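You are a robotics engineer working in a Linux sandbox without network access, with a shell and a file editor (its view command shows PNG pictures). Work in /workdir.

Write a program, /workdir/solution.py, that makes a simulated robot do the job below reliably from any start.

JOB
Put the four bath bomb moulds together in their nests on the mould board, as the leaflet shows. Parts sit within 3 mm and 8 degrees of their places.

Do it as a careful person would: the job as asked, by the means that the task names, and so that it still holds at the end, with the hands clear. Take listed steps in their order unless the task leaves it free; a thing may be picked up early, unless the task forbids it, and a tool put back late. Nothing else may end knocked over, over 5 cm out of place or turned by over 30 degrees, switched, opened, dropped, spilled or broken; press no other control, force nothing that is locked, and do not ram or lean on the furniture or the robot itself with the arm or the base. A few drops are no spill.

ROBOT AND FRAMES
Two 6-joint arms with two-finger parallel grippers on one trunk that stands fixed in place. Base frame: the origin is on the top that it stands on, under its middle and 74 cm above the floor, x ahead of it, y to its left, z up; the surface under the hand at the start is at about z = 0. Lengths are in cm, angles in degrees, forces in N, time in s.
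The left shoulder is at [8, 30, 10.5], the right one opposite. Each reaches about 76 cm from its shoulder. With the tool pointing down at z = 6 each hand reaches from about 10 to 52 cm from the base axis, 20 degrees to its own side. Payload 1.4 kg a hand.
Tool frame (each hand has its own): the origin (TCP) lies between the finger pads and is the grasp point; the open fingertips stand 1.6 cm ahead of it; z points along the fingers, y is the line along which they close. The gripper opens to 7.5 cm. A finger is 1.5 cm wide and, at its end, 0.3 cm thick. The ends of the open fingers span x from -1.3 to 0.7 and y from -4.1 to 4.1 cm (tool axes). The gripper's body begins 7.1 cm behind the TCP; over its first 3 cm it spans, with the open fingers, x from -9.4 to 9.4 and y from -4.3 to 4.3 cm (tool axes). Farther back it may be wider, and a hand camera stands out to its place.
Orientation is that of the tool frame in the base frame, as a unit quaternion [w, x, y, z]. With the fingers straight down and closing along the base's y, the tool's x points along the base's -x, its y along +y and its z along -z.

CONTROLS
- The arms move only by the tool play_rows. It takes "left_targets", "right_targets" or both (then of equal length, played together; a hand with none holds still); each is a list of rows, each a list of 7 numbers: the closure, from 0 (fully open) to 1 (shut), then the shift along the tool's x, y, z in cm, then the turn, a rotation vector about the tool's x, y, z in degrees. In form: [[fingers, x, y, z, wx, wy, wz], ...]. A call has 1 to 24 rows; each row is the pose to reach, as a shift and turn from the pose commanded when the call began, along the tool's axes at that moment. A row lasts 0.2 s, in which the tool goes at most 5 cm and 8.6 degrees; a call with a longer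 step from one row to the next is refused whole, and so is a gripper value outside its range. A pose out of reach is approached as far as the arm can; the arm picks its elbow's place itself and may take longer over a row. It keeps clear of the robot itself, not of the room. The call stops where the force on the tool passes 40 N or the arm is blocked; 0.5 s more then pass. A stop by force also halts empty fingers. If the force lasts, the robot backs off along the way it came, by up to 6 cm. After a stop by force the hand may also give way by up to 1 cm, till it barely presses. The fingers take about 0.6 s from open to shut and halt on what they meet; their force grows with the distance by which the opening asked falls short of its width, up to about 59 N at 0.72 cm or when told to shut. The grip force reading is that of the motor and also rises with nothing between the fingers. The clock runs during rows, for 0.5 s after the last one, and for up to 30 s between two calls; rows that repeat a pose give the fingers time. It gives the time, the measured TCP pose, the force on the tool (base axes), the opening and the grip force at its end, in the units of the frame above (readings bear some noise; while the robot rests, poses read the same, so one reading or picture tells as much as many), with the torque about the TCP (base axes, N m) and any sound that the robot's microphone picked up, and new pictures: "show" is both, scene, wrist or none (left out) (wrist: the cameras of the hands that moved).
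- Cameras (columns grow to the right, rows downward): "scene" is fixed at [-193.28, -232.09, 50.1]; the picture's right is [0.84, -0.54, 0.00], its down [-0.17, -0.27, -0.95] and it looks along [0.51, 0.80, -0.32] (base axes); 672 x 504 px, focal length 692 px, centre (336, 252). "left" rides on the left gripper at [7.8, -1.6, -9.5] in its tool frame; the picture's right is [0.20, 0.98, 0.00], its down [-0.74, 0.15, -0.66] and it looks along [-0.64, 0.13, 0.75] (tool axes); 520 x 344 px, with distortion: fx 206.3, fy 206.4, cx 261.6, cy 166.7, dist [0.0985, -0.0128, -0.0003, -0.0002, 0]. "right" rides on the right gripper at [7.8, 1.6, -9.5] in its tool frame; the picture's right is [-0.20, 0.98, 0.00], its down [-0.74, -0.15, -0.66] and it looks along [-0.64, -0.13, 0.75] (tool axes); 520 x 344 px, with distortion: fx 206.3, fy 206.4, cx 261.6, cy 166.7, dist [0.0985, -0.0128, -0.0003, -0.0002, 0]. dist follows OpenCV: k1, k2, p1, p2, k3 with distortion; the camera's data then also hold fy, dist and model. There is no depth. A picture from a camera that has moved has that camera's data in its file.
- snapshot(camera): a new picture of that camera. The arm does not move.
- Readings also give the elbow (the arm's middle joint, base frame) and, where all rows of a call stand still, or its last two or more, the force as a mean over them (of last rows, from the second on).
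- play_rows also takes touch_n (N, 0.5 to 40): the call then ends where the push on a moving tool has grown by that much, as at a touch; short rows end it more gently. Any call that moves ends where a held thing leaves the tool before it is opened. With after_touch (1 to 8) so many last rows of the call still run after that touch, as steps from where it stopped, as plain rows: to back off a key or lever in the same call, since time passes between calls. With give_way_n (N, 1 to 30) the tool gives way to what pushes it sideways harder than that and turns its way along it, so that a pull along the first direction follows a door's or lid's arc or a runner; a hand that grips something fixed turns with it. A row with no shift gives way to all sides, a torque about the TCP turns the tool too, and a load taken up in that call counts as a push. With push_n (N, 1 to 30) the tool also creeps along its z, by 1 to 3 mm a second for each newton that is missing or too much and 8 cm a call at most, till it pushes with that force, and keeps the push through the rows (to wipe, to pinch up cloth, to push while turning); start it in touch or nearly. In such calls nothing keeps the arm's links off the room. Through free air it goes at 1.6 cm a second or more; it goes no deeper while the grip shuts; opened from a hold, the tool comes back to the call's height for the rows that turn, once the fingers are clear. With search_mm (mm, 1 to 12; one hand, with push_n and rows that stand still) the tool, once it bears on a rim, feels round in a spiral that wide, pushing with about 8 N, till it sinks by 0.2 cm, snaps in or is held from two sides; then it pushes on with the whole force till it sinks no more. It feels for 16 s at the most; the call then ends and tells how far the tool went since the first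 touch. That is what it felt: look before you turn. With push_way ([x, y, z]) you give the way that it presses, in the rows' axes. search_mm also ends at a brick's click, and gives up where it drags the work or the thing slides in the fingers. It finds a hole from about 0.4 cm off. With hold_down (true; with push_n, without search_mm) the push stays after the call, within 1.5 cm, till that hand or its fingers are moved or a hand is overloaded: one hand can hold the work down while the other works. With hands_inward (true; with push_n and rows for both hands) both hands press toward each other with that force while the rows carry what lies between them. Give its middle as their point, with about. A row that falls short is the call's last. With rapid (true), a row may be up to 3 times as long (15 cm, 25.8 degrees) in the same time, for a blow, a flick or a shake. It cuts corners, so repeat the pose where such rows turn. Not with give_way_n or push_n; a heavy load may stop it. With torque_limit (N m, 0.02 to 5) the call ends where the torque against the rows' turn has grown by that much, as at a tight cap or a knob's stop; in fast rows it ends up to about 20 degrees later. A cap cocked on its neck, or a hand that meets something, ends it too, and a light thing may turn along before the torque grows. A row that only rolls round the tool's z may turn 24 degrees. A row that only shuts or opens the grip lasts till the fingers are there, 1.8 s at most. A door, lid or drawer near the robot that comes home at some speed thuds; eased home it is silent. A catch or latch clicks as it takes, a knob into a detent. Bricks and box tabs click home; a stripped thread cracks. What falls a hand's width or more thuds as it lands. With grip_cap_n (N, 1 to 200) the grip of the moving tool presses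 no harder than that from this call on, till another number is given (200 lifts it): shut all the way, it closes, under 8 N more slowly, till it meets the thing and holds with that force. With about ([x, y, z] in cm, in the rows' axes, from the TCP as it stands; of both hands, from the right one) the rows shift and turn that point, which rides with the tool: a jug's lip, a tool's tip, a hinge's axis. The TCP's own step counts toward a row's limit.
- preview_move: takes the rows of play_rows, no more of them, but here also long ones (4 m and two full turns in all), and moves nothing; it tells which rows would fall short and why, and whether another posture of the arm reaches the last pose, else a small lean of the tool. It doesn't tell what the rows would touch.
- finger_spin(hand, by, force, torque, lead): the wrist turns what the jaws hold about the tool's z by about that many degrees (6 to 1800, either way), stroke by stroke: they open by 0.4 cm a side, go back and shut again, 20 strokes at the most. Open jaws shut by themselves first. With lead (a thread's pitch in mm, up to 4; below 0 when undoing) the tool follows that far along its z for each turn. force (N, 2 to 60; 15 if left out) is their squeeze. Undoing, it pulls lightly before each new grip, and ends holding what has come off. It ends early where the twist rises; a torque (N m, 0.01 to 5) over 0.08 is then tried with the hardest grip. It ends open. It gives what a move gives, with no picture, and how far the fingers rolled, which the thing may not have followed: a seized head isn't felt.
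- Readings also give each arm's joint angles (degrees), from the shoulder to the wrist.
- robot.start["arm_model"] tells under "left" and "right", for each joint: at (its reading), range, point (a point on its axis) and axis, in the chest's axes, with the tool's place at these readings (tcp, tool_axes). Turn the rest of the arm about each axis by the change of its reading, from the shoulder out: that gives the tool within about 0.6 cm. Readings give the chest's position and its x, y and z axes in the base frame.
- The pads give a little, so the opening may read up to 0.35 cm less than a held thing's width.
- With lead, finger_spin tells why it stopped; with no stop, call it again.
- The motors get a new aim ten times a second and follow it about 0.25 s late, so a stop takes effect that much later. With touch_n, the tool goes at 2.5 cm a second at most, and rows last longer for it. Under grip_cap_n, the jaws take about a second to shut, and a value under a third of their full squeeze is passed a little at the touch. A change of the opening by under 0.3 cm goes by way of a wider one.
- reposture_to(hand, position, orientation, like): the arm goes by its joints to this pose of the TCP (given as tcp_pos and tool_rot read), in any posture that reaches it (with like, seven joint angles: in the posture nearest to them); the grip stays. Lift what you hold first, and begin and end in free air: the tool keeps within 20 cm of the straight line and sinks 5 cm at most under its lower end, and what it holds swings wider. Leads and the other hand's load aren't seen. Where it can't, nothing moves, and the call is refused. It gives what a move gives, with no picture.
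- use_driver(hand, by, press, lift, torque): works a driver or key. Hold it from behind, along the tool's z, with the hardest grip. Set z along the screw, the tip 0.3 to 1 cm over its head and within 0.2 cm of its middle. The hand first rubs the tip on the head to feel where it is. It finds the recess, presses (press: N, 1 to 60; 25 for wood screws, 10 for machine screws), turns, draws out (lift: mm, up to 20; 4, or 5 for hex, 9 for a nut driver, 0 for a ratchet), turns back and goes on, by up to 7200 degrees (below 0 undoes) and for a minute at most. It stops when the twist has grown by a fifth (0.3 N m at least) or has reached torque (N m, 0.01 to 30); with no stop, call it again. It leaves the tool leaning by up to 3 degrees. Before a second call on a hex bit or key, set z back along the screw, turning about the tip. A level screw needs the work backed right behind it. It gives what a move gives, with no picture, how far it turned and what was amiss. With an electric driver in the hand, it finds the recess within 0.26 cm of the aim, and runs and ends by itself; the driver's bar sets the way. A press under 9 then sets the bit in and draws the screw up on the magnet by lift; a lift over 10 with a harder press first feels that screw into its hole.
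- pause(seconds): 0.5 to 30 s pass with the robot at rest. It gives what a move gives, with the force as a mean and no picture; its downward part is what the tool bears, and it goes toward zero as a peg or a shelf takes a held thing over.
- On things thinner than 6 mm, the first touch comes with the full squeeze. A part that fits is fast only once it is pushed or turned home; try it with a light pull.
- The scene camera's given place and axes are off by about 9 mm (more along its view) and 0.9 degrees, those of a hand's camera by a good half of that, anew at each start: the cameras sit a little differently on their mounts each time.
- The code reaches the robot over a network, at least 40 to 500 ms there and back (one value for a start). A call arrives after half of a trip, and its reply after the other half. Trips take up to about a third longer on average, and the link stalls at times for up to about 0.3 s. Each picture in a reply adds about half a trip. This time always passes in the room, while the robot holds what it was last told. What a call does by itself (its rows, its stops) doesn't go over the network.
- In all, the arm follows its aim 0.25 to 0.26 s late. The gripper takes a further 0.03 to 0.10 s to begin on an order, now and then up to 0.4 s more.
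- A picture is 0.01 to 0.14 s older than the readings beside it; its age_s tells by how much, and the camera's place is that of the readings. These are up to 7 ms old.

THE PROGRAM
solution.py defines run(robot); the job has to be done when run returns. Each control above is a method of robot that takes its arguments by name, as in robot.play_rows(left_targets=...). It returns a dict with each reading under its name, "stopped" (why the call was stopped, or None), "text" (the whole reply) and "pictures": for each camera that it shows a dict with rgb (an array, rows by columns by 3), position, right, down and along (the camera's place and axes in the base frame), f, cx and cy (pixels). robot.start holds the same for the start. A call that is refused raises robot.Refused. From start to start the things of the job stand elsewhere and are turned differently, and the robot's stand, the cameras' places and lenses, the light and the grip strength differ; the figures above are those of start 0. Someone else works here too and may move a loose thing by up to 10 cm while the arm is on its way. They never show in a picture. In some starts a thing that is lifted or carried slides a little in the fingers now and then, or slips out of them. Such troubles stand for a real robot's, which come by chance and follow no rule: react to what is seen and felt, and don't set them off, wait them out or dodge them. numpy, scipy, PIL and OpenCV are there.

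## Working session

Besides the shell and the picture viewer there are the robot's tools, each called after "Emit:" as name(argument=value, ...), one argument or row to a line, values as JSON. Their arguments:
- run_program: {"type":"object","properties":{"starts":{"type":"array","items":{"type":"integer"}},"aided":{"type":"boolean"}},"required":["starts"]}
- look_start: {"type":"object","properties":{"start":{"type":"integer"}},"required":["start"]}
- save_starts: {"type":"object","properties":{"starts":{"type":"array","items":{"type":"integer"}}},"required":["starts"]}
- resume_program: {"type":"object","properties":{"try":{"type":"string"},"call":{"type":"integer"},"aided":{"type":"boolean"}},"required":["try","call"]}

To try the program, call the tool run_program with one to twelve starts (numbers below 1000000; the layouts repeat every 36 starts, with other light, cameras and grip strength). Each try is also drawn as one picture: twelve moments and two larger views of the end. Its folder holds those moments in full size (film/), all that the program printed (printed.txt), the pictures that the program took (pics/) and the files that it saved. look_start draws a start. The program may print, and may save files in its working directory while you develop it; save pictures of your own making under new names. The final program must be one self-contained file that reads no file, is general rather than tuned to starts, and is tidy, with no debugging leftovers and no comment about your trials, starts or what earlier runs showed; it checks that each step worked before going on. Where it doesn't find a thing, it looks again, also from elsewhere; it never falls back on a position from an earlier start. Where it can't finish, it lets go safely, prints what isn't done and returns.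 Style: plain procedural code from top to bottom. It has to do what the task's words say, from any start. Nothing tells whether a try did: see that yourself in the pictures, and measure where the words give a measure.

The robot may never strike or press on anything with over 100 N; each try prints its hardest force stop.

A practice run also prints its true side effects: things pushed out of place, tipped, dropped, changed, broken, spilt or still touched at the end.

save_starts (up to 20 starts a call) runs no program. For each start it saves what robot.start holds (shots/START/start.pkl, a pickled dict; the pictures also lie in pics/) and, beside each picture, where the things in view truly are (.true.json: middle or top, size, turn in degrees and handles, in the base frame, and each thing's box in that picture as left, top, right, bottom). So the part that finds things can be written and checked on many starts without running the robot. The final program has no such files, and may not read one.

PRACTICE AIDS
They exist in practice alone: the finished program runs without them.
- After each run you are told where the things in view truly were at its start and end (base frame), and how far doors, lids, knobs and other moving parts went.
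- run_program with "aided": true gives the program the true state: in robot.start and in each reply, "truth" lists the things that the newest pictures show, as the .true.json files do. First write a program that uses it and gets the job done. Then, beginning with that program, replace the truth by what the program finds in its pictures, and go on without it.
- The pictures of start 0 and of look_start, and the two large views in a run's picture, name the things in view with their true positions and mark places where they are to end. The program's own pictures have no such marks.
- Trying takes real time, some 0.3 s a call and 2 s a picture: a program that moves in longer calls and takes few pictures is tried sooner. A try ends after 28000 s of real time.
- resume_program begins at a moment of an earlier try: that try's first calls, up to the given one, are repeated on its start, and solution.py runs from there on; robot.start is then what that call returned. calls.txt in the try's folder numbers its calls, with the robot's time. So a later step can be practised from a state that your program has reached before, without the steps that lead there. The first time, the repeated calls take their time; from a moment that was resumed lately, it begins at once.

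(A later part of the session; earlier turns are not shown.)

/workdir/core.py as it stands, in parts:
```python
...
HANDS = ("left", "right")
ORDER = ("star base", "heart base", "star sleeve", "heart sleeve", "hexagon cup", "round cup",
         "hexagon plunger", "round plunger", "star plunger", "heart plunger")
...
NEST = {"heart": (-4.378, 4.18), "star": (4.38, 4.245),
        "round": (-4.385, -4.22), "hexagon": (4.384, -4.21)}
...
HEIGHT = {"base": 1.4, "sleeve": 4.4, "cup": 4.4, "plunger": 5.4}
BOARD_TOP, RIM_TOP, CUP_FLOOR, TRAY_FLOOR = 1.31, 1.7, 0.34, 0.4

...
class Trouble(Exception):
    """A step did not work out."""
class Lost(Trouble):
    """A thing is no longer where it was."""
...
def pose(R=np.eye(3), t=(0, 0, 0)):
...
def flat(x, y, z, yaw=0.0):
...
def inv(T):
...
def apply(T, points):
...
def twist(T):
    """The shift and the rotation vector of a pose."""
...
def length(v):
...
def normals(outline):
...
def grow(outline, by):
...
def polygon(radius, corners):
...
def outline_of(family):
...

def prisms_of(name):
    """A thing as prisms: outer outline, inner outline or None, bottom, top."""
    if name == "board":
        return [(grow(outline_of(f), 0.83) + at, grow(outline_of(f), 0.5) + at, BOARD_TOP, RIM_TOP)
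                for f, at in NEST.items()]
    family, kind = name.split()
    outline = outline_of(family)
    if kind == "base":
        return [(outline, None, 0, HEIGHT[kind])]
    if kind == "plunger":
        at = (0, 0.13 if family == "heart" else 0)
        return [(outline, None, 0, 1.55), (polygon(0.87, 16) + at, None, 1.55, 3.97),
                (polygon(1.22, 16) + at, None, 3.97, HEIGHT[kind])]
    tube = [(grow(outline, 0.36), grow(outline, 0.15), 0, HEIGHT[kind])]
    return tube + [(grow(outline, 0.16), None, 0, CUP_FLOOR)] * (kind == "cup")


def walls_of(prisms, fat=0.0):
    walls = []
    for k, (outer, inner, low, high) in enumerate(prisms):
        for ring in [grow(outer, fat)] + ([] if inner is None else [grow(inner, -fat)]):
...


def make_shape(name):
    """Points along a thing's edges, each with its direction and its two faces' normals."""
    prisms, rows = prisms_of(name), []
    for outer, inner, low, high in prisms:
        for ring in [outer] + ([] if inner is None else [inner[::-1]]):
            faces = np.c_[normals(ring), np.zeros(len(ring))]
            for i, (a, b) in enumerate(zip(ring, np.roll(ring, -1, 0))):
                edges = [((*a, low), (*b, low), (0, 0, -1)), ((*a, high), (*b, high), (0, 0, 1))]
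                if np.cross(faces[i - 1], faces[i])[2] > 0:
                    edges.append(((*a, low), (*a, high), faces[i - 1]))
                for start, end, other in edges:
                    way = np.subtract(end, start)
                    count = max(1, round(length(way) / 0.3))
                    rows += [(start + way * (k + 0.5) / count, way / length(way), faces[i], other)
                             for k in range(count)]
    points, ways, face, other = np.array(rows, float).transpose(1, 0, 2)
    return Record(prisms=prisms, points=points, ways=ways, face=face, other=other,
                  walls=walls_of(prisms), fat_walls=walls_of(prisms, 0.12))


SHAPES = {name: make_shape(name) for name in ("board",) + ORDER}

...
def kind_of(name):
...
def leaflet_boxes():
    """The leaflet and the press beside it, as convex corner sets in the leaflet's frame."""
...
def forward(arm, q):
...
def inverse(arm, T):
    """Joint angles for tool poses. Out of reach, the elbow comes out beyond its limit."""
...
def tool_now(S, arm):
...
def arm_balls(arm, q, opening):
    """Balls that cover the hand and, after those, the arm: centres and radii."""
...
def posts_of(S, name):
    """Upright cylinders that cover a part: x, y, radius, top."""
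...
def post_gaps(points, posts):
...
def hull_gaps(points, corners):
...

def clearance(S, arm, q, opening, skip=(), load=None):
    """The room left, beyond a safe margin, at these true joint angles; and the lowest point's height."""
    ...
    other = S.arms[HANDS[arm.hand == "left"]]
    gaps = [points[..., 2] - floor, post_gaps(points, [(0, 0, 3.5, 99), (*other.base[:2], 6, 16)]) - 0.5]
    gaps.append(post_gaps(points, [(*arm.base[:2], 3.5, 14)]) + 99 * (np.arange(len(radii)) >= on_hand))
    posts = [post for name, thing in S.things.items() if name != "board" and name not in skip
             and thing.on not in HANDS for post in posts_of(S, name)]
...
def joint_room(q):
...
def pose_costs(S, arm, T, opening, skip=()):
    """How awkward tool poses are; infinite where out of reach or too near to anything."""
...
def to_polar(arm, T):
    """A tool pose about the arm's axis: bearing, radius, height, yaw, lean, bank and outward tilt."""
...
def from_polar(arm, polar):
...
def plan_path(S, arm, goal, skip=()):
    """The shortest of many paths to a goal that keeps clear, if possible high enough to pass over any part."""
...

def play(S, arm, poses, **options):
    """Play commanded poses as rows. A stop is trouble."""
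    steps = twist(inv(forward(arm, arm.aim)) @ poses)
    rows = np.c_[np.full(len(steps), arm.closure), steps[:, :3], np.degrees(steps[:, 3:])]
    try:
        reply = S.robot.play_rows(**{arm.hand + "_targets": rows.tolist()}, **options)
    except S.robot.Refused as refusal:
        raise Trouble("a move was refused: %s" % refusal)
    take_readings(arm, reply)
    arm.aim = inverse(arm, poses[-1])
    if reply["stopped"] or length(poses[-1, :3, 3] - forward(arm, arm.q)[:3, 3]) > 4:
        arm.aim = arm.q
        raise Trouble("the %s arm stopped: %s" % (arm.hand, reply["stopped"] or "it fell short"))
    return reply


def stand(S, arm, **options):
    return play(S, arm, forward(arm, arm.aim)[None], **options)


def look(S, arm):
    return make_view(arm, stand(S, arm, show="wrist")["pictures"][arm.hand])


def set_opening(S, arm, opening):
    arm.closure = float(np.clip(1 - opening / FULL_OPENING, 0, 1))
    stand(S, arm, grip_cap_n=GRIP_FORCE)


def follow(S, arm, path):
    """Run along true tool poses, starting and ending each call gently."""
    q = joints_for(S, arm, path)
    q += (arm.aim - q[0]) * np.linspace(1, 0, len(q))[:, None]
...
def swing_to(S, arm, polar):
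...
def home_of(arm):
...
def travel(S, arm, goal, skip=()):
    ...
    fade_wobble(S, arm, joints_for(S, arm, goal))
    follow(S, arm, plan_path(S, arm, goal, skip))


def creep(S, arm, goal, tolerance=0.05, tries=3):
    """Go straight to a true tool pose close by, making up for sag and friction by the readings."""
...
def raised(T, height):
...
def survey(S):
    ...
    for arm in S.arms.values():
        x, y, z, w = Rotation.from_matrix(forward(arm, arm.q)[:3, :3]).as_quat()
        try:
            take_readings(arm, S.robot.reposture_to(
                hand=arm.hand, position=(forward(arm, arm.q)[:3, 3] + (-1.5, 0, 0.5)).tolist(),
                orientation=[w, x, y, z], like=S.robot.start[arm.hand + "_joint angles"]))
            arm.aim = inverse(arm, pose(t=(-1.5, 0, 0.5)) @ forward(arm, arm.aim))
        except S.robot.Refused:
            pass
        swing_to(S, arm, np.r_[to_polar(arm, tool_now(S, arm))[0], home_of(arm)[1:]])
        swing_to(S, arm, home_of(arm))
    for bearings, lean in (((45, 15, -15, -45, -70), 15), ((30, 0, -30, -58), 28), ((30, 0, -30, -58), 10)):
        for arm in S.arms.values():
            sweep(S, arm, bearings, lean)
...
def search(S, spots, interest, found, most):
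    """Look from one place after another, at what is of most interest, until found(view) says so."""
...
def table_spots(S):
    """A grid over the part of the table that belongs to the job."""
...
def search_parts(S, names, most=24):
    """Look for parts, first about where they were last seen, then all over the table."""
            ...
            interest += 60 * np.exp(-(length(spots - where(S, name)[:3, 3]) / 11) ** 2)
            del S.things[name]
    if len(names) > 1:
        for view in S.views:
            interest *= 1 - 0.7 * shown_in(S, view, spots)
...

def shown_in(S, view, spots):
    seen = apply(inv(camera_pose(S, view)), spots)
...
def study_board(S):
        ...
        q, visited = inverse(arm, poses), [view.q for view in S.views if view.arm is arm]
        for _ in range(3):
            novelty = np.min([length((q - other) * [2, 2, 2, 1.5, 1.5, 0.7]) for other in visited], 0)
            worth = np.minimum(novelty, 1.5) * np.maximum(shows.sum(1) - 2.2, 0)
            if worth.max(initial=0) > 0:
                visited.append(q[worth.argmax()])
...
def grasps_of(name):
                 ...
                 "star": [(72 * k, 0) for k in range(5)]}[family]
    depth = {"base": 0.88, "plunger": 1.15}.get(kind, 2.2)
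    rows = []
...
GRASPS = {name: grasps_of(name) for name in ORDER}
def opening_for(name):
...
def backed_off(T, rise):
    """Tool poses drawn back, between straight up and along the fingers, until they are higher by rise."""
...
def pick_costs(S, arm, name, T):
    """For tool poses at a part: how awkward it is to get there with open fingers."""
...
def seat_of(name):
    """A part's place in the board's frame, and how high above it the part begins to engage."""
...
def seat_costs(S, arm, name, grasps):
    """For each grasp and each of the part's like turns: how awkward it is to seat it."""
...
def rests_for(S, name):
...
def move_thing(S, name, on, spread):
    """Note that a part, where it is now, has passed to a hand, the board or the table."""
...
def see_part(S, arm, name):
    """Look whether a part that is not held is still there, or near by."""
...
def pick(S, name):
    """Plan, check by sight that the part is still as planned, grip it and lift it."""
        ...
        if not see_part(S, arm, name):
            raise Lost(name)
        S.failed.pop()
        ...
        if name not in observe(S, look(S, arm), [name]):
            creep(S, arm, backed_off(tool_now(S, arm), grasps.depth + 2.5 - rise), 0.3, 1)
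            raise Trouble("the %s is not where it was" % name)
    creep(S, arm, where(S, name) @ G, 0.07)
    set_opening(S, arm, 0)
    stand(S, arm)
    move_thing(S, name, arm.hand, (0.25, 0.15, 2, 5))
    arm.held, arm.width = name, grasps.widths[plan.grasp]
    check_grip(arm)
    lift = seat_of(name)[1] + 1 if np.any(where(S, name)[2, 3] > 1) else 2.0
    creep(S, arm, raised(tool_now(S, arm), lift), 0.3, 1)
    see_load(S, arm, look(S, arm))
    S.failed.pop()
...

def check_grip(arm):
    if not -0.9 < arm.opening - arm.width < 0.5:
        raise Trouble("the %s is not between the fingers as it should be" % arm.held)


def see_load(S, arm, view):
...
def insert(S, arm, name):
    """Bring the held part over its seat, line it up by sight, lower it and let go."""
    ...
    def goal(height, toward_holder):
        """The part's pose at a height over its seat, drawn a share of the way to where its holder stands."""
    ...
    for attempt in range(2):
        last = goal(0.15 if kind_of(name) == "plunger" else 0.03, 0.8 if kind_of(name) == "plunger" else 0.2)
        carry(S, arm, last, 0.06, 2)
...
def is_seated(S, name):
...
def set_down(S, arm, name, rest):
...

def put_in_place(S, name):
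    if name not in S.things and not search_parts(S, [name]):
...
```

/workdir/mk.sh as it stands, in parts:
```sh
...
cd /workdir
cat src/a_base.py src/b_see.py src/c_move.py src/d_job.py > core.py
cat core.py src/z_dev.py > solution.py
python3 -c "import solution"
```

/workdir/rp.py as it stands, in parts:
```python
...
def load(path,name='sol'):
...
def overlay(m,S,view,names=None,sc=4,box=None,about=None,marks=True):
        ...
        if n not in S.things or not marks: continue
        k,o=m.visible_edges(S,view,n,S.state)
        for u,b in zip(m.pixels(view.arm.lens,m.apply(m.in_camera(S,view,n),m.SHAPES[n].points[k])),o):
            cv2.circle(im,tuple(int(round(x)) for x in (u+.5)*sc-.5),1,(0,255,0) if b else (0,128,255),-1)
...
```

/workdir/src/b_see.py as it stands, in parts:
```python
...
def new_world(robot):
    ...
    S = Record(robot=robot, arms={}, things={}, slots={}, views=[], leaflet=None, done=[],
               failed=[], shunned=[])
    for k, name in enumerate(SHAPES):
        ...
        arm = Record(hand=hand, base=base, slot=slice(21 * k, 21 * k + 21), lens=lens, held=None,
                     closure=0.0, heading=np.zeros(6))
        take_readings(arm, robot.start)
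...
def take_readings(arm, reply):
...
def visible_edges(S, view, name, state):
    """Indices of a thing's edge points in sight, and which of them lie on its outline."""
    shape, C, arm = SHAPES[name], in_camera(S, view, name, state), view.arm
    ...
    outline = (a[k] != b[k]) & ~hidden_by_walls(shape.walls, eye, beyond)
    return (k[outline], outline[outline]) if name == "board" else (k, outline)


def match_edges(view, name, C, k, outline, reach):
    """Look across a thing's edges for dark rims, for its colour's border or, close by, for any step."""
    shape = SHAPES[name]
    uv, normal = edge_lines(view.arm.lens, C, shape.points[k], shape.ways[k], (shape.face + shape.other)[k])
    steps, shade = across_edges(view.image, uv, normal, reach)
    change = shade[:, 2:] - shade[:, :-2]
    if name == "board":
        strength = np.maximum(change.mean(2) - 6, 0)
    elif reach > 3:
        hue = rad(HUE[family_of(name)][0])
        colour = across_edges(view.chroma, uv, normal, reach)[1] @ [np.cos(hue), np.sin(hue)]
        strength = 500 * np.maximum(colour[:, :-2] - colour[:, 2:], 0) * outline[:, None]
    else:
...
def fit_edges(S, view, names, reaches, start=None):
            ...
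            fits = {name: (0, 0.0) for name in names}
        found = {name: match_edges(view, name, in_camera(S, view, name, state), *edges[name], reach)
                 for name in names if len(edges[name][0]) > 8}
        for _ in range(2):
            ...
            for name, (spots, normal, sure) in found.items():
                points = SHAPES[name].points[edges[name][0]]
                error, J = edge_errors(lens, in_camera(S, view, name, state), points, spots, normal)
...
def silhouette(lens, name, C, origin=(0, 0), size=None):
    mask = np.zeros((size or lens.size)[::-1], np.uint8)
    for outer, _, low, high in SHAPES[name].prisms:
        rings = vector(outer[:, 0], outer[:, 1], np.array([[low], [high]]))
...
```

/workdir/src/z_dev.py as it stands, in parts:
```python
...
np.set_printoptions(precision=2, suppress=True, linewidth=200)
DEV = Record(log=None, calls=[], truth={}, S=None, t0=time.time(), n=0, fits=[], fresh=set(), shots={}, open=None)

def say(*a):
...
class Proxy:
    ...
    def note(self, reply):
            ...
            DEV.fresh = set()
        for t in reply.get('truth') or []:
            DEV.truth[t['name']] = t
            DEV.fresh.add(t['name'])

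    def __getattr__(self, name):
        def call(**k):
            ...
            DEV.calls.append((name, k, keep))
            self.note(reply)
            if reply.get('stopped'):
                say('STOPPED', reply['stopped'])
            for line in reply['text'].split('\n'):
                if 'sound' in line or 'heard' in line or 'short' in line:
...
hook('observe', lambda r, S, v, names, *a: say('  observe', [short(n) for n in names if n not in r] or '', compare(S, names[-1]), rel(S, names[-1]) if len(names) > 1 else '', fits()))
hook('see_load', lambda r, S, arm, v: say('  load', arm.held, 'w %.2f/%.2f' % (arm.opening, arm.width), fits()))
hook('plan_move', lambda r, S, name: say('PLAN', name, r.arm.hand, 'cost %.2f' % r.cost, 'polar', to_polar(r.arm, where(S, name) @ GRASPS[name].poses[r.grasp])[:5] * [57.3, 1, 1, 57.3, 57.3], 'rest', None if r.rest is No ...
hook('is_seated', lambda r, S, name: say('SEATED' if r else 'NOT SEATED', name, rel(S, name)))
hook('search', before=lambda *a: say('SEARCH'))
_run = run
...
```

```bash
cd /workdir && cat tab.py | head -40; ls shots | tr '\n' ' '; ls shots/0 shots/0/pics; python3 - <<'E'
import pickle
D=pickle.load(open('/workdir/runs/007_start9/calls.pkl','rb'))
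print(D['calls'][-1][2]['text'])
print(D['start']['truth'][0])
E
```

```text
import json,glob,pickle,sys
for s in range(36):
    T={}
    for f in glob.glob(f'shots/{s}/pics/*.true.json'):
        for t in json.load(open(f))['things']:
            T[t['name']]=t
    d=pickle.load(open(f'shots/{s}/start.pkl','rb'))
    print('---',s,'L',d['left_tcp_pos'],'R',d['right_tcp_pos'], 'scene',d['pictures']['scene']['position'])
    print('   '+'; '.join(f"{n.replace(' mould','')} {t['centre']} {t.get('yaw')}"+(f" tilt{t['tilt']}" if t.get('tilt') else '') for n,t in T.items() if 'mould' in n))
    print('   other:',[n for n in T if 'mould' not in n])
0 1 10 11 12 13 14 15 16 17 18 19 2 20 21 22 23 24 25 26 27 28 29 3 30 31 32 33 34 35 4 5 6 7 8 9 shots/0:
pics
start.pkl

shots/0/pics:
000_left.json
000_left.png
000_left.true.json
000_right.json
000_right.png
000_right.true.json
000_scene.json
000_scene.png
000_scene.true.json
time: 350.7
left_tcp_pos: [16.35, 33.14, 6.61]
left_tool_rot: [-0.073, 0.352, 0.932, 0.038]
left_contact_force: [0.4, -0.3, -0.2]
left_moment: [0.01, 0.02, 0.01]
left_grip_width: 7.0
left_grasp_force: 0.0
left_joint angles: [6.5, -22.8, 0.0, 138.4, 71.5, 96.3, -34.5]
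left_elbow: [-2.2, 30.88, 34.81]
left hand out of reach, approached as far as the arm can: row 1 (row 1: the arm would meet the robot's body; short by 0.7 cm and 1.0 degrees)
right_tcp_pos: [18.03, -47.12, 18.08]
right_tool_rot: [0.136, 0.481, 0.864, -0.064]
right_contact_force: [0.1, 0.0, 0.0]
right_moment: [0.02, -0.04, -0.02]
right_grip_width: 5.98
right_grasp_force: 0.0
right_joint angles: [-55.8, -18.3, 0.0, 106.5, 74.6, 89.6, 2.6]
right_elbow: [2.48, -24.8, 35.59]
left joints allow a turn about the tool's z of: [0.0, -10.0]
chest position: [-0.01, 0.02, 10.48]
chest axes: [[1.0, 0.0, 0.0], [0.0, 1.0, 0.0], [0.0, 0.0, 1.0]]
{'name': 'mould board', 'centre': [33.4, 1.0, 0.9], 'size': [17.6, 17.6, 1.7], 'yaw': -90.0, 'tilt': 0, 'foot_top_z': [0.0, 1.7]}
```

```bash
cd /workdir && python3 - <<'E'
import re
def sub(fn,a,b,cnt=1):
    s=open(fn).read(); assert s.count(a)>=1,(fn,a); assert cnt!=1 or s.count(a)==1,(fn,a,s.count(a)); open(fn,'w').write(s.replace(a,b))
open('tmp/ed.py','w').write('''
def sub(fn,a,b,cnt=1):
    fn='/workdir/src/'+fn
    s=open(fn).read(); assert s.count(a)>=1,(fn,a); assert cnt!=1 or s.count(a)==1,(fn,a,s.count(a)); open(fn,'w').write(s.replace(a,b))
def func(fn,name,new):
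    import re
    fn='/workdir/src/'+fn
    s=open(fn).read(); m=re.search(r'^def %s\\(.*?(?=^\\S|\\Z)(?<!\\A)'%name,s,re.S|re.M)
    i=s.index('def %s('%name) if s.startswith('def %s('%name) else s.index('\\ndef %s('%name)+1
    m=re.compile(r'\\n\\n\\n(?=\\S)|\\n*\\Z').search(s,i)
    open(fn,'w').write(s[:i]+new.strip('\\n')+(s[m.start():] if new.strip() else s[m.end():]))
''')
E
cat > tmp/p1.py <<'E'
from ed import *
A,B,C,D='a_base.py','b_see.py','c_move.py','d_job.py'
sub(A,'BOARD_TOP, RIM_TOP, CUP_FLOOR, TRAY_FLOOR = 1.31, 1.7, 0.34, 0.4','BOARD_TOP, RIM_TOP, CUP_FLOOR, TRAY_FLOOR = 1.2, 1.7, 0.34, 0.4')
func(A,'prisms_of','''
def prisms_of(name):
    """A thing as prisms: outer outline, inner outline or None, bottom, top, and the bevels there."""
    if name == "board":
        return [(grow(outline_of(f), 0.83) + at, grow(outline_of(f), 0.5) + at, BOARD_TOP, RIM_TOP, 0.08, 0.08)
                for f, at in NEST.items()]
    family, kind = name.split()
    outline = outline_of(family)
    if kind == "base":
        return [(outline, None, 0, HEIGHT[kind], 0.1, 0.1)]
    if kind == "plunger":
        at = (0, 0.13 if family == "heart" else 0)
        return [(outline, None, 0, 1.5, 0.1, 0.1), (polygon(0.87, 16) + at, None, 1.5, 3.97, 0, 0),
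                (polygon(1.22, 16) + at, None, 3.97, HEIGHT[kind], 0.1, 0.1)]
    tube = [(grow(outline, 0.36), grow(outline, 0.15), 0, HEIGHT[kind], 0.03, 0.03)]
    return tube + [(grow(outline, 0.16), None, 0, CUP_FLOOR, 0, 0)] * (kind == "cup")
''')
sub(A,'for k, (outer, inner, low, high) in enumerate(prisms):','for k, (outer, inner, low, high, *_) in enumerate(prisms):')
func(A,'make_shape','''
def make_shape(name):
    """Points along a thing's edges, each with its direction, its two faces' normals and its bevel."""
    prisms, rows = prisms_of(name), []
    for outer, inner, low, high, low_bevel, high_bevel in prisms:
        for ring in [outer] + ([] if inner is None else [inner[::-1]]):
            faces = np.c_[normals(ring), np.zeros(len(ring))]
            for i, (a, b) in enumerate(zip(ring, np.roll(ring, -1, 0))):
                edges = [((*a, low), (*b, low), (0, 0, -1), low_bevel),
                         ((*a, high), (*b, high), (0, 0, 1), high_bevel)]
                if np.cross(faces[i - 1], faces[i])[2] > 0:
                    edges.append(((*a, low), (*a, high), faces[i - 1], 0))
                for start, end, other, bevel in edges:
                    way = np.subtract(end, start)
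                    count = max(1, round(length(way) / 0.3))
                    rows += [(start + way * (k + 0.5) / count, way / length(way), faces[i], other, [bevel] * 3)
                             for k in range(count)]
    points, ways, face, other, bevel = np.array(rows, float).transpose(1, 0, 2)
    return Record(prisms=prisms, points=points, ways=ways, face=face, other=other, bevel=bevel,
                  walls=walls_of(prisms), fat_walls=walls_of(prisms, 0.12))
''')
sub(B,'for outer, _, low, high in SHAPES[name].prisms:','for outer, _, low, high, *_ in SHAPES[name].prisms:')
sub(B,'''    """Indices of a thing's edge points in sight, and which of them lie on its outline."""''','''    """A thing's edge points in sight: their places, directions and outward ways, and which are on its outline."""''')
sub(B,'''    return (k[outline], outline[outline]) if name == "board" else (k, outline)
''','''    if name == "board":
        k, outline = k[outline], outline[outline]
    on_cap = (a[k] != b[k]) & (a[k] == (((eye - shape.points[k]) * outward[k]).sum(1) > 0))
    points = shape.points[k] - shape.bevel[k] * np.where(on_cap[:, None], shape.face[k], shape.other[k])
    return Record(points=points, ways=shape.ways[k], outward=outward[k], outline=outline)
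''')
sub(B,'''def match_edges(view, name, C, k, outline, reach):''','''def match_edges(view, name, C, edges, reach):''')
sub(B,'''    shape = SHAPES[name]
    uv, normal = edge_lines(view.arm.lens, C, shape.points[k], shape.ways[k], (shape.face + shape.other)[k])
''','''    uv, normal = edge_lines(view.arm.lens, C, edges.points, edges.ways, edges.outward)
''')
sub(B,"0) * outline[:, None]","0) * edges.outline[:, None]")
sub(B,'''*edges[name], reach)
                 for name in names if len(edges[name][0]) > 8}''','''edges[name], reach)
                 for name in names if len(edges[name].points) > 8}''')
sub(B,'points = SHAPES[name].points[edges[name][0]]','points = edges[name].points')
sub(B,"failed=[], shunned=[])","failed=[], shunned=[], lost=set())")

sub(C,'''def clearance(S''','''def body_gaps(S, arm, points, on_hand):
    """How far points of an arm are from the mast and the feet of the arms."""
    posts = [(-0.5, 0, 3.5, 99), (-0.9, 0, 7, 4.6), (*S.arms[HANDS[arm.hand == "left"]].base[:2], 8, 16)]
    own = post_gaps(points, [(*arm.base[:2], 6, 15)]) + 99 * (np.arange(points.shape[-2]) >= on_hand)
    return np.minimum(post_gaps(points, posts), own)


def clearance(S''')
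sub(C,'''    gaps = [points[..., 2] - floor, post_gaps(points, [(0, 0, 3.5, 99), (*other.base[:2], 6, 16)]) - 0.5]
    gaps.append(post_gaps(points, [(*arm.base[:2], 3.5, 14)]) + 99 * (np.arange(len(radii)) >= on_hand))
''','''    gaps = [points[..., 2] - floor, body_gaps(S, arm, points, on_hand)]
''')
func(C,'play','''
def play(S, arm, poses, **options):
    """Play commanded poses as rows; near the robot's body, try them first. A stop is trouble."""
    steps = twist(inv(forward(arm, arm.aim)) @ poses)
    rows = np.c_[np.full(len(steps), arm.closure), steps[:, :3], np.degrees(steps[:, 3:])]
    rows = {arm.hand + "_targets": rows.tolist()}
    points, radii, on_hand = arm_balls(arm, inverse(arm, poses), arm.opening)
    try:
        if len(poses) > 1 and (body_gaps(S, arm, points, on_hand) - radii).min() < 3.5:
            if "fall short" in S.robot.preview_move(**rows)["text"]:
                raise Trouble("the %s arm would come too near the robot's body" % arm.hand)
        reply = S.robot.play_rows(**rows, **options)
    except S.robot.Refused as refusal:
        raise Trouble("a move was refused: %s" % refusal)
    take_readings(arm, reply)
    arm.aim = inverse(arm, poses[-1])
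    if reply["stopped"] or "out of reach" in reply["text"]:
        arm.aim, arm.in_step = arm.q, False
        raise Trouble("the %s arm stopped: %s" % (arm.hand, reply["stopped"] or "it fell short"))
    return reply


def get_in_step(S, arm):
    """Go to a pose given outright, so that the commanded pose is known again."""
    T = raised(forward(arm, arm.aim), 0.3)
    x, y, z, w = Rotation.from_matrix(T[:3, :3]).as_quat()
    try:
        take_readings(arm, S.robot.reposture_to(hand=arm.hand, position=T[:3, 3].tolist(), orientation=[w, x, y, z]))
    except S.robot.Refused:
        return
    arm.aim, arm.in_step = inverse(arm, T), True
''')
sub(B,"closure=0.0, heading=np.zeros(6))","closure=0.0, heading=np.zeros(6), in_step=False)")
sub(C,'''    follow(S, arm, plan_path(S, arm, goal, skip))
''','''    follow(S, arm, plan_path(S, arm, goal, skip))
    if not arm.in_step:
        get_in_step(S, arm)
''')
sub(C,'''        x, y, z, w = Rotation.from_matrix(forward(arm, arm.q)[:3, :3]).as_quat()
        try:
            take_readings(arm, S.robot.reposture_to(
                hand=arm.hand, position=(forward(arm, arm.q)[:3, 3] + (-1.5, 0, 0.5)).tolist(),
                orientation=[w, x, y, z], like=S.robot.start[arm.hand + "_joint angles"]))
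            arm.aim = inverse(arm, pose(t=(-1.5, 0, 0.5)) @ forward(arm, arm.aim))
        except S.robot.Refused:
            pass
        swing_to(S, arm, np.r_[to_polar(arm, tool_now(S, arm))[0], home_of(arm)[1:]])
        swing_to(S, arm, home_of(arm))
''','''        swing_to(S, arm, np.r_[to_polar(arm, tool_now(S, arm))[0], home_of(arm)[1:]])
        get_in_step(S, arm)
        swing_to(S, arm, home_of(arm))
''')
sub(C,'''            del S.things[name]
''','''            del S.things[name]
        S.lost.discard(name)
''')
sub(C,'''def shown_in(S''','''def search_board(S):
    """Look for the board about where it was last seen, then farther off."""
    spots = table_spots(S)
    interest = 0.02 + np.exp(-(length(spots - where(S, "board")[:3, 3]) / 13) ** 2)
    if not search(S, spots, interest, lambda view: find_board(S, view), 14):
        raise Trouble("the board is not to be seen")
    S.lost.discard("board")


def shown_in(S''')
sub(D,'depth = {"base": 0.88,','depth = {"base": 0.8,')
sub(D,'''    set_opening(S, arm, 0)
    stand(S, arm)
    move_thing(S, name, arm.hand, (0.25, 0.15, 2, 5))
    arm.held, arm.width = name, grasps.widths[plan.grasp]
    check_grip(arm)
''','''    set_opening(S, arm, 0)
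    stand(S, arm)
    if not -0.7 < arm.opening - grasps.widths[plan.grasp] < 0.4:
        set_opening(S, arm, opening_for(name))
        raise Lost(name)
    move_thing(S, name, arm.hand, (0.25, 0.15, 2, 5))
    arm.held = name
''')
func(D,'check_grip','''
def check_grip(arm):
    if arm.opening < 1:
        raise Trouble("the %s has left the fingers" % arm.held)
''')
sub(D,'''            creep(S, arm, backed_off(tool_now(S, arm), grasps.depth + 2.5 - rise), 0.3, 1)
            raise Trouble("the %s is not where it was" % name)''','''            raise Lost(name)''')
sub(D,'last = goal(0.15 if kind_of(name) == "plunger" else 0.03,','last = goal(0.15 if kind_of(name) == "plunger" else 0.06,')
func(D,'put_in_place','''
def put_away(S, arm):
    """Stand the held part on a bare place from which it can be picked afresh."""
    name = arm.held
    rests, costs = rests_for(S, name)
    if len(rests):
        costs = np.minimum(costs, 20) + 1.5 * pose_costs(S, arm, rests @ inv(own_pose(S, name)), opening_for(name))
    if costs.min(initial=np.inf) == np.inf:
        raise Trouble("there is no place to put the %s down" % name)
    set_down(S, arm, name, rests[costs.argmin()])


def advance(S, name):
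    """Bring a part from wherever it is to its seat, or to a place from which that can be done."""
    if "board" in S.lost:
        search_board(S)
    arm = S.arms.get(S.things[name].on) if name in S.things else None
    if arm is None:
        if (name in S.lost or name not in S.things) and not search_parts(S, [name]):
            raise Trouble("the %s is not to be seen" % name)
        plan = pick(S, name)
        arm, arm.attempts = plan.arm, 0
        if plan.rest is not None:
            return set_down(S, arm, name, plan.rest)
    arm.attempts += 1
    if arm.attempts > 3:
        return put_away(S, arm)
    insert(S, arm, name)
    if not see_part(S, arm, name):
        raise Lost(name)
    if is_seated(S, name):
        S.done.append(name)


def recover(S, trouble):
    """Note what has got lost, and draw a hand that is among the things up into the open."""
    if isinstance(trouble, Lost):
        S.lost.add(trouble.args[0])
    for arm in S.arms.values():
        if arm.held:
            stand(S, arm)
        if arm.held and arm.opening < 1:
            S.lost.add(arm.held)
            set_thing(S, arm.held, "table", flat(*where(S, arm.held)[:2, 3], 0), (5, 0, 0, 0))
            arm.held = None
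        rise = 9 - tool_now(S, arm)[2, 3]
        if rise > 0:
            T = tool_now(S, arm)
            creep(S, arm, raised(T, min(rise, 3)) if arm.held else backed_off(T, min(rise, 3)), 0.5, 1)


def put_in_place(S, name):
    """Keep at a part until it is seated. Tells whether it is."""
    for _ in range(12):
        try:
            advance(S, name)
        except Trouble as trouble:
            print("%s: %s" % (name, "lost sight of the %s" % trouble if isinstance(trouble, Lost) else trouble))
            try:
                recover(S, trouble)
            except Trouble:
                pass
        if name in S.done:
            return True
    return False
''')
sub(D,'''        for _ in range(3):
            if name not in S.done:
                put_in_place(S, name)
''','''        if not put_in_place(S, name):
            break
''')
sub(D,'''    arm.held = name
    lift''','''    arm.held, arm.attempts = name, 0
    lift''')
sub(D,'''        arm, arm.attempts = plan.arm, 0
''','''        arm = plan.arm
''')
Z='z_dev.py'
sub(Z,"'w %.2f/%.2f' % (arm.opening, arm.width)","'w %.2f' % arm.opening")
sub(Z,"hook('search', before","hook('recover', before=lambda S, t: say('TROUBLE', repr(t), traceback.format_exc().count('File'), [l.split(' in ')[-1] for l in traceback.format_exc().split('\\n') if 'File' in l and not l.endswith(' g')]))\nhook('search', before")
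sub(Z,"            self.note(reply)\n","            self.note(reply)\n            if name == 'preview_move':\n                return reply\n")
sub(Z,"reply.get('truth') or []:\n","reply.get('truth') or []:\n            o = DEV.truth.get(t['name'])\n            if o and (length(np.subtract(o['centre'], t['centre'])) > .5 or abs(o.get('tilt', 0) - t.get('tilt', 0)) > 8) and t['name'].replace(' mould', '') not in [a.held for a in DEV.S.arms.values()] + [DEV.last]:\n                say('MOVED', t['name'], o['centre'], o.get('yaw'), '->', t['centre'], t.get('yaw'), t.get('tilt'))\n")
sub(Z,"open=None)","open=None, last=None)")
E
cd tmp && python3 p1.py && cd .. && sed -i "s/k,o=m.visible_edges(S,view,n,S.state)/e=m.visible_edges(S,view,n,S.state);o=e.outline/; s/m.SHAPES\[n\].points\[k\]/e.points/" rp.py && ./mk.sh
cat > lay.py <<'E'
# offline planning over all layouts with the true places
import json,glob,pickle,sys,numpy as np,time
import core as m
np.set_printoptions(precision=0,suppress=True,linewidth=200)
def world(s):
    T={}
    for f in glob.glob(f'shots/{s}/pics/*.true.json'):
        for t in json.load(open(f))['things']: T[t['name']]=t
    d=pickle.load(open(f'shots/{s}/start.pkl','rb'))
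    if 'arm_model' not in d: d['arm_model']=pickle.load(open('runs/007_start9/calls.pkl','rb'))['start']['arm_model']
    S=m.new_world(m.Record(start=d))
    for n in ('board',)+m.ORDER:
        t=T.get('mould board' if n=='board' else n.replace(' ',' mould '))
        if t: m.set_thing(S,n,'table',m.flat(*t['centre'][:2],t['foot_top_z'][0],m.rad(t['yaw'])),(0,0,0,0))
    t=[t for n,t in T.items() if 'leaflet' in n or 'card' in n][0]
    S.leaflet=m.flat(t['centre'][0]-10,t['centre'][1],0)
    for a in S.arms.values(): a.q=a.aim=m.inverse(a,m.from_polar(a,m.home_of(a)))
    return S,T
if __name__=='__main__':
  for s in map(int,sys.argv[1:]) if sys.argv[1:] else range(36):
    S,T=world(s);out=[]
    for n in m.ORDER:
        if n not in S.things: out.append(n+' ?');continue
        g=m.GRASPS[n];best=(np.inf,);pk=np.inf
        for h,arm in S.arms.items():
            p=g.costs+m.pick_costs(S,arm,n,m.where(S,n)@g.poses);c=p+m.seat_costs(S,arm,n,g.poses).min(1);pk=min(pk,p.min())
            if c.min()<best[0]: best=(c.min(),h,c.argmin())
        if best[0]>3: out.append('%s %s direct %.1f pick %.1f'%(n,m.where(S,n)[:2,3],best[0],pk))
        m.set_thing(S,n,'board',m.seat_of(n)[0],(0,0,0,0))
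    print(s,m.where(S,'board')[:2,3],'; '.join(out))
E
export OMP_NUM_THREADS=1 OPENBLAS_NUM_THREADS=1; time python3 lay.py
```

```text
0 [ 33. -19.] star sleeve [51. 15.] direct inf pick inf; star plunger ?Traceback (most recent call last):
  File "/workdir/lay.py", line 21, in <module>
    S,T=world(s);out=[]
        ~~~~~^^^
  File "/workdir/lay.py", line 15, in world
    t=[t for n,t in T.items() if 'leaflet' in n or 'card' in n][0]
      ~~~~~~~~~~~~~~~~~~~~~~~~~~~~~~~~~~~~~~~~~~~~~~~~~~~~~~~~~^^^
IndexError: list index out of range

real	0m2.337s
user	0m2.219s
sys	0m0.111s
```

```bash
cd /workdir && python3 - <<'E'
import json,glob,collections,numpy as np
for s in range(36):
    T={}
    for f in glob.glob(f'shots/{s}/pics/*.true.json'):
        for t in json.load(open(f))['things']: T[t['name']]=t
    if s==0: print([(n,t['size']) for n,t in T.items() if 'mould' not in n])
    print(s,len([n for n in T if 'mould' in n]),' '.join('%s%s%s'%(n[:9],[round(x) for x in t['centre'][:2]],'' if abs(abs(t.get('yaw',0))%90)<1 else 'y%d'%t['yaw']) for n,t in T.items() if any(k in n for k in ('leaf','press','board','sleeve pan'))))
E
```

```text
Traceback (most recent call last):
  File "<stdin>", line 6, in <module>
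KeyError: 'size'
```

```bash
cd /workdir && python3 - <<'E'
import json,glob,collections,numpy as np
for s in range(36):
    T={}
    for f in glob.glob(f'shots/{s}/pics/*.true.json'):
        for t in json.load(open(f))['things']: T[t['name']]=t
    if s==0: print([{k:v for k,v in t.items() if k!='box'} for n,t in T.items() if 'mould' not in n])
    print(s,len([n for n in T if 'mould' in n]),' '.join('%s%s%s'%(n[:9],[round(x) for x in t['centre'][:2]],'' if abs(abs(t.get('yaw',0))%90)<1 else 'y%d'%t['yaw']) for n,t in T.items() if 'centre' in t and any(k in n for k in ('leaf','press','board','sleeve pan'))))
E
```

```text
[{'name': 'blue hose plug', 'centre': [37.2, 39.5, 4.5], 'size': [1.5, 1.5, 5.0], 'yaw': -90.0, 'tilt': 90, 'foot_top_z': [3.8, 5.3]}, {'name': 'red hose plug', 'centre': [37.2, 26.0, 4.5], 'size': [1.5, 1.5, 5.0], 'yaw': -90.0, 'tilt': 90, 'foot_top_z': [3.8, 5.3]}, {'name': 'blue air hose', 'centre': [27.6, 35.5, 1.5], 'corners': [[22.1, 37.8, 0.2], [22.4, 32.8, 0.2], [34.9, 31.5, 4.5], [34.9, 39.5, 4.5]], 'top_z': 4.5}, {'name': 'red air hose', 'centre': [24.1, 35.0, 1.1], 'corners': [[19.4, 43.2, 0.2], [18.9, 27.5, 0.2], [34.9, 26.0, 4.5], [34.9, 44.0, 4.5]], 'top_z': 4.5}]
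0 11 mould boa[33, -19] mould lea[53, -19]
1 11 mould boa[28, -28]y-92
2 10 mould boa[33, 1] sleeve pa[32, 24] mould lea[53, 1] bath bomb[47, 68]
3 11 mould boa[28, 5] sleeve pa[27, 30] mould lea[48, 6]
4 10 mould boa[33, 16] sleeve pa[32, 40] mould lea[53, 16]
5 11 mould boa[29, -9]y-85 sleeve pa[32, 14]
6 10 mould boa[33, 1] sleeve pa[32, 24]
7 7 mould boa[33, 2]y-93 sleeve pa[32, 24] bath bomb[47, 68]
8 11 mould boa[28, 1]y-171 sleeve pa[32, 24]
9 11 mould boa[33, 1] sleeve pa[32, 24] mould lea[53, 1]
10 11 mould boa[33, -29]
11 10 mould boa[33, -1] sleeve pa[32, 24] mould lea[53, 1]
12 10 mould boa[33, 1] sleeve pa[32, 24] mould lea[53, 1]
13 11 mould boa[33, 11] sleeve pa[32, 34] mould lea[53, 11]
14 10 mould boa[18, -9]y-84 sleeve pa[32, 14] mould lea[53, -9]
15 9 mould boa[32, -7]y-93 sleeve pa[32, 14] mould lea[53, -9]
16 11 mould boa[28, -30]y-86
17 10 mould boa[33, -19]y-88
18 10 mould boa[33, -1]y-93 sleeve pa[32, 24] mould lea[53, 2]
19 11 mould boa[20, 6]y169 sleeve pa[32, 30] mould lea[53, 6] bath bomb[47, 73]
20 11 mould boa[33, -19] mould lea[53, -19]
21 10 mould boa[33, -19]
22 11 mould boa[33, -19] mould lea[53, -19]
23 11 mould boa[33, 11] sleeve pa[32, 34] mould lea[53, 11]
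24 11 mould boa[33, -19] mould lea[53, -19]
25 12 mould boa[33, 11] sleeve pa[32, 34] mould lea[53, 11]
26 12 mould boa[33, -29] mould lea[53, -29]
27 10 mould boa[33, 1] sleeve pa[32, 24]
28 10 mould boa[32, 3]y-91 sleeve pa[32, 24] mould lea[53, 0]y-89 bath bomb[47, 68]
29 9 mould boa[32, -30]y-86 mould lea[53, -29]
30 10 mould boa[33, -4] sleeve pa[32, 20]
31 11 mould boa[28, -30]y2 mould lea[53, -29]
32 12 mould boa[33, 11] sleeve pa[32, 34] mould lea[53, 11]
33 10 mould boa[33, 11] sleeve pa[32, 34] mould lea[53, 11]
34 9 mould boa[32, -40]y-91 bath bomb[47, 28] mould lea[53, -39]
35 11 mould boa[33, 11] sleeve pa[32, 34] mould lea[53, 11]
```

```bash
cd /workdir && ls runs; cat v.py; grep -h "press" runs/*/printed.txt | head -3; python3 - <<'E'
import json,glob
for s in (7,34):
    for f in glob.glob(f'shots/{s}/pics/*.true.json'):
        for t in json.load(open(f))['things']:
            if 'press' in t['name'] or 'leaflet' in t['name']: print(s,t)
E
ls runs/001*/pics | head -50
```

```text
002_start1
004_start0
005_start2
005_start9
006_start9
007_start9
008_start16
import sys,cv2,numpy as np
# usage: v.py out cols scale files...
out,cols,sc=sys.argv[1],int(sys.argv[2]),float(sys.argv[3])
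ims=[]
for f in sys.argv[4:]:
    im=cv2.imread(f)
    if im.shape[0]==344: im=im[::-1,::-1]
    im=cv2.resize(im,None,fx=sc,fy=sc,interpolation=cv2.INTER_CUBIC)
    cv2.putText(im,f.split('/')[-1],(4,14),0,0.5,(0,255,0),1)
    ims.append(im)
H=max(i.shape[0] for i in ims);W=max(i.shape[1] for i in ims)
ims=[np.pad(i,((0,H-i.shape[0]),(0,W-i.shape[1]),(0,0))) for i in ims]
while len(ims)%cols: ims.append(ims[0]*0)
cv2.imwrite(out,np.vstack([np.hstack(ims[i:i+cols]) for i in range(0,len(ims),cols)]))
7 {'name': 'bath bomb press', 'centre': [47.1, 68.0, 14.4], 'size': [52.0, 17.5, 28.8], 'yaw': -90.0, 'tilt': 0, 'foot_top_z': [0.0, 28.8], 'box': [326, 32, 398, 85]}
7 {'name': 'bath bomb press', 'centre': [47.1, 68.0, 14.4], 'size': [52.0, 17.5, 28.8], 'yaw': -90.0, 'tilt': 0, 'foot_top_z': [0.0, 28.8]}
7 {'name': 'bath bomb press', 'centre': [47.1, 68.0, 14.4], 'size': [52.0, 17.5, 28.8], 'yaw': -90.0, 'tilt': 0, 'foot_top_z': [0.0, 28.8], 'box': [186, 187, 552, 347]}
34 {'name': 'bath bomb press', 'centre': [47.1, 28.0, 14.4], 'size': [52.0, 17.5, 28.8], 'yaw': -90.0, 'tilt': 0, 'foot_top_z': [0.0, 28.8], 'box': [347, 41, 427, 98]}
34 {'name': 'mould leaflet', 'centre': [52.9, -39.0, 13.3], 'size': [42.0, 19.3, 26.5], 'yaw': -90.0, 'tilt': 0, 'foot_top_z': [0.0, 26.5], 'box': [436, 54, 523, 122]}
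34 {'name': 'bath bomb press', 'centre': [47.1, 28.0, 14.4], 'size': [52.0, 17.5, 28.8], 'yaw': -90.0, 'tilt': 0, 'foot_top_z': [0.0, 28.8]}
34 {'name': 'mould leaflet', 'centre': [52.9, -39.0, 13.3], 'size': [42.0, 19.3, 26.5], 'yaw': -90.0, 'tilt': 0, 'foot_top_z': [0.0, 26.5], 'box': [-16, 89, 508, 360]}
34 {'name': 'bath bomb press', 'centre': [47.1, 28.0, 14.4], 'size': [52.0, 17.5, 28.8], 'yaw': -90.0, 'tilt': 0, 'foot_top_z': [0.0, 28.8], 'box': [-30, 34, 553, 361]}
34 {'name': 'mould leaflet', 'centre': [52.9, -39.0, 13.3], 'size': [42.0, 19.3, 26.5], 'yaw': -90.0, 'tilt': 0, 'foot_top_z': [0.0, 26.5]}ls: cannot access 'runs/001*/pics': No such file or directory
```

View /workdir/start0/pics/000_left.png

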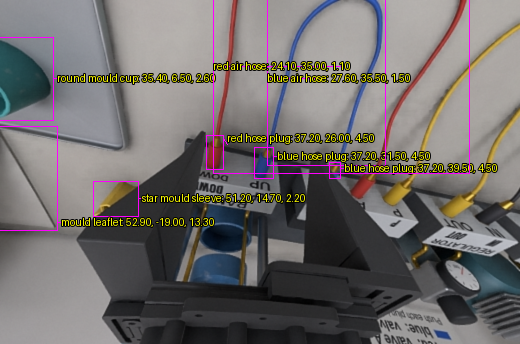

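```bash
cd /workdir && export OMP_NUM_THREADS=1 OPENBLAS_NUM_THREADS=1 && python3 - <<'E'
s=open('lay.py').read()
s=s.replace("""    t=[t for n,t in T.items() if 'leaflet' in n or 'card' in n][0]
    S.leaflet=m.flat(t['centre'][0]-10,t['centre'][1],0)
""","""    if 'mould leaflet' in T: c=T['mould leaflet']['centre']
    elif 'sleeve pan' in T: c=np.add(T['sleeve pan']['centre'],(20.5,-23.5,0))
    else: c=(52.9,round((T['mould board']['centre'][1]+9)/10)*10-9)
    S.leaflet=m.flat(c[0]-10,c[1],0)
""")
s=s.replace("""        if t: m.set_thing""","""        if t and 'foot_top_z' in t: m.set_thing""")
open('lay.py','w').write(s)
E
python3 lay.py | sed 's/[a-z]* [a-z]* ?;\? \?//g'
```

```text
0 [ 33. -19.] star sleeve [51. 15.] direct inf pick inf; 
1 [ 28. -28.] heart base [54. -4.] direct inf pick inf
2 [33.  1.] 
3 [28.  5.] heart sleeve [ 14. -24.] direct inf pick inf; 
4 [33. 16.] heart sleeve [ 22. -26.] direct inf pick 0.2; 
5 [29. -9.] 
6 [33.  1.] heart base [17. 34.] direct inf pick 2.3; 
7 [33.  2.] 
8 [28.  1.] 
9 [33.  1.] heart base [15. 32.] direct inf pick inf; star sleeve [52. 30.] direct inf pick inf; 
10 [ 33. -29.] heart sleeve [ 50. -57.] direct inf pick 2.6; star plunger [58. -2.] direct inf pick inf
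11 [33. -1.] 
12 [33.  1.] 
13 [33. 11.] heart base [16. 32.] direct inf pick 1.1; hexagon cup [ 53. -16.] direct inf pick inf; round cup [50. 37.] direct inf pick inf
14 [18. -9.] 
15 [32. -7.] 
16 [ 28. -30.] round cup [49.  5.] direct inf pick 3.1; round plunger [ 51. -56.] direct 3.1 pick 2.8
17 [ 33. -19.] heart base [52.  8.] direct inf pick inf; 
18 [33. -1.] heart sleeve [ 47. -32.] direct inf pick 0.1; 
19 [20.  6.] 
20 [ 33. -19.] 
21 [ 33. -19.] 
22 [ 33. -19.] round cup [51.  9.] direct inf pick inf; heart plunger [ 54. -45.] direct inf pick 3.3
23 [33. 11.] 
24 [ 33. -19.] 
25 [33. 11.] star sleeve [15. 32.] direct inf pick inf; round cup [53. 38.] direct inf pick inf
26 [ 33. -29.] heart sleeve [ 12. -43.] direct 4.0 pick 0.3; heart plunger [ 52. -57.] direct inf pick 3.7
27 [33.  1.] heart sleeve [ 25. -38.] direct inf pick 0.1; heart plunger [ 52. -26.] direct inf pick 1.6
28 [32.  3.] 
29 [ 32. -30.] star sleeve [57.  2.] direct inf pick inf; 
30 [33. -4.] 
31 [ 28. -30.] heart plunger [ 50. -57.] direct inf pick 1.8
32 [33. 11.] heart sleeve [ 49. -17.] direct inf pick inf
33 [33. 11.] 
34 [ 32. -40.] 
35 [33. 11.] round cup [50. 37.] direct inf pick inf; 
```

```bash
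cd /workdir && export OMP_NUM_THREADS=1 OPENBLAS_NUM_THREADS=1 && cat > tmp/dg.py <<'E'
import sys;sys.path.insert(0,'/workdir')
from lay import *
np.set_printoptions(precision=1,suppress=True,linewidth=200)
cases=[(0,'star sleeve'),(1,'heart base'),(3,'heart sleeve'),(9,'heart base'),(9,'star sleeve'),(10,'star plunger'),(13,'hexagon cup'),(13,'round cup'),(17,'heart base'),(22,'round cup'),(25,'star sleeve'),(25,'round cup'),(29,'star sleeve'),(32,'heart sleeve'),(35,'round cup')]
for s,n in cases:
    S,T=world(s)
    for o in m.ORDER[:m.ORDER.index(n)]: m.set_thing(S,o,'board',m.seat_of(o)[0],(0,0,0,0))
    g=m.GRASPS[n];W=m.where(S,n);print(s,n,W[:3,3],'rel leaflet',(m.inv(S.leaflet)@W)[:2,3])
    rows=[]
    for h,arm in S.arms.items():
        P=W@g.poses;op=m.opening_for(n)
        TT=np.stack([P,m.backed_off(P,g.depth+2.5)]);q=m.inverse(arm,TT);room=np.degrees(m.joint_room(q))
        gap=m.clearance(S,arm,q,op,[n])[0]
        sc=np.minimum((room-3)/3,gap).min(0)
        for k in np.argsort(-sc)[:2]:
            j=gap[:,k].argmin();pts,r,nh=m.arm_balls(arm,q[j,k],op)
            c={'body':m.body_gaps(S,arm,pts,nh)-r,'floor':pts[:,2]-1-r+9*(r==0)*(np.arange(len(r))%13<2)}
            for i,b in enumerate(m.leaflet_boxes()): c['leaf%d'%i]=m.hull_gaps(pts,m.apply(S.leaflet,b))-1.5-r
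            c['wall']=S.leaflet[0,3]+22-pts[:,0]-r
            for o in m.ORDER:
                if o!=n and o in S.things: c[o]=m.post_gaps(pts,m.posts_of(S,o))-.5-r
            w=min(c,key=lambda w:c[w].min())
            rows.append((sc[k],'   %s room %s (j%d) gap %s %s pt%d pol %s'%(h,room[:,k],np.minimum(q-m.JOINT_LOW,m.JOINT_HIGH-q)[:,k].min(0).argmin(),gap[:,k],w,c[w].argmin(),m.to_polar(arm,P[k])[1:5]*[1,1,57.3,57.3])))
    for r in sorted(rows)[::-1][:2]: print(r[1])
E
python3 tmp/dg.py
```

```text
0 star sleeve [51.2 14.7  0. ] rel leaflet [ 8.3 33.7]
   right room [17.3 22.3] (j2) gap [-1.   0.1] leaf2 pt11 pol [ 62.7   3.8 -16.9  42. ]
   left room [54.6 46.5] (j3) gap [-1.   0.1] leaf2 pt11 pol [47.1  3.8 47.5 42. ]
1 heart base [53.6 -4.   0. ] rel leaflet [10.7 25. ]
   left room [-6.2 -6.2] (j2) gap [-2.8 -2.9] leaf2 pt32 pol [ 57.8   2.3 -74.4  20. ]
   left room [-6.2 -6.2] (j2) gap [-2.5 -2.2] leaf0 pt32 pol [ 58.    2.2 106.2  -5. ]
3 heart sleeve [ 14.  -23.8   0. ] rel leaflet [-23.9 -29.8]
   right room [21.6  9.6] (j3) gap [-0.3  0.3] body pt19 pol [  9.8   3.9 -62.5 -15. ]
   right room [20.1  7.7] (j3) gap [-0.3  0.5] body pt13 pol [  9.8   3.8 -62.  -25. ]
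9 heart base [15.  31.8  0. ] rel leaflet [-27.9  30.8]
   left room [19.  10.1] (j3) gap [-0.1  3. ] hexagon plunger pt35 pol [ 10.3   2.2 -26.5 -35. ]
   left room [23.2 13.5] (j3) gap [-0.2  0.4] body pt13 pol [  9.9   2.2 -69.1 -35. ]
9 star sleeve [51.7 29.8  0. ] rel leaflet [ 8.8 28.8]
   left room [51.1 41.2] (j3) gap [-0.5  0. ] leaf0 pt24 pol [ 45.7   3.9 -45.7  35. ]
   left room [58.9 59.9] (j2) gap [-1.   0.9] leaf0 pt24 pol [44.9  3.8 -9.9 42. ]
10 star plunger [57.5 -2.4  0. ] rel leaflet [14.6 26.6]
   right room [36.9 36. ] (j2) gap [-2.4 -2.2] leaf0 pt24 pol [ 57.8   5.9 -32.6  42. ]
   left room [24.7 24.9] (j2) gap [-2.4 -2.2] leaf0 pt24 pol [60.2  5.9 28.5 42. ]
13 hexagon cup [ 53.2 -15.9   0. ] rel leaflet [ 10.3 -26.9]
   right room [67.6 61.6] (j3) gap [-1.3  1.3] leaf0 pt8 pol [48.9  3.8 26.6 42. ]
   right room [58.6 50.1] (j3) gap [-2. -0.] leaf0 pt8 pol [48.9  3.9 26.6 35. ]
13 round cup [50.2 37.4  0. ] rel leaflet [ 7.3 26.4]
   left room [48.4 36.6] (j3) gap [-0.5 -0.8] leaf2 pt35 pol [ 44.6   3.8 -58.   42. ]
   left room [28.3 16.5] (j3) gap [-0.9 -0.7] leaf0 pt27 pol [ 44.7   3.9 -73.   35. ]
17 heart base [51.5  8.   0. ] rel leaflet [ 8.6 27. ]
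   right room [0.5 2.1] (j5) gap [-0.7 -0.5] leaf0 pt9 pol [ 59.4   2.2 124.8 -35. ]
   left room [70.  69.4] (j2) gap [-2.1 -0.5] leaf0 pt24 pol [49.5  2.2 10.9 42. ]
22 round cup [51.3  9.3  0. ] rel leaflet [ 8.4 28.3]
   left room [61.2 53.1] (j3) gap [-0.7  0.2] leaf0 pt21 pol [ 49.4   3.9 -17.6  35. ]
   left room [70.9 68.4] (j3) gap [-0.8  0.4] leaf0 pt24 pol [49.4  3.8 -2.5 42. ]
25 star sleeve [14.7 32.5  0. ] rel leaflet [-28.2  21.5]
   left room [14.8  2.6] (j3) gap [0.7 4. ] body pt32 pol [  9.6   3.8 -12.2 -35. ]
   left room [21.2  9.2] (j3) gap [-0.6  0. ] body pt0 pol [  9.2   3.9  57.  -15. ]
25 round cup [53.3 38.4  0. ] rel leaflet [10.4 27.4]
   left room [3.7 4.6] (j5) gap [-0.2 -0.7] leaf2 pt24 pol [ 48.    3.9 123.  -15. ]
   left room [39.1 28.7] (j3) gap [-1.5  0.4] leaf0 pt24 pol [ 47.8   3.9 -57.5  35. ]
29 star sleeve [56.8  1.7  0. ] rel leaflet [13.9 30.7]
   right room [25. 25.] (j2) gap [-0.1 -0.7] leaf0 pt22 pol [ 59.1   3.9 -13.1  35. ]
   left room [48.6 50.4] (j2) gap [-0.6 -0.8] leaf2 pt36 pol [58.1  3.8 12.1 42. ]
32 heart sleeve [ 48.7 -16.8   0. ] rel leaflet [  5.8 -27.8]
   right room [17.8  7.1] (j3) gap [ 0.  -0.2] leaf0 pt9 pol [ 44.1   3.9 -68.5   5. ]
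   right room [57.5 58.6] (j2) gap [-0.2  1.3] leaf0 pt7 pol [44.2  3.8 11.7 42. ]
35 round cup [49.8 36.9  0. ] rel leaflet [ 6.9 25.9]
   left room [52.  43.2] (j3) gap [-0.9  0.5] leaf0 pt18 pol [ 44.1   3.8 -52.4  42. ]
   left room [0.9 2.8] (j5) gap [-0.9 -1.1] leaf2 pt35 pol [ 44.3   3.8 128.  -25. ]
```

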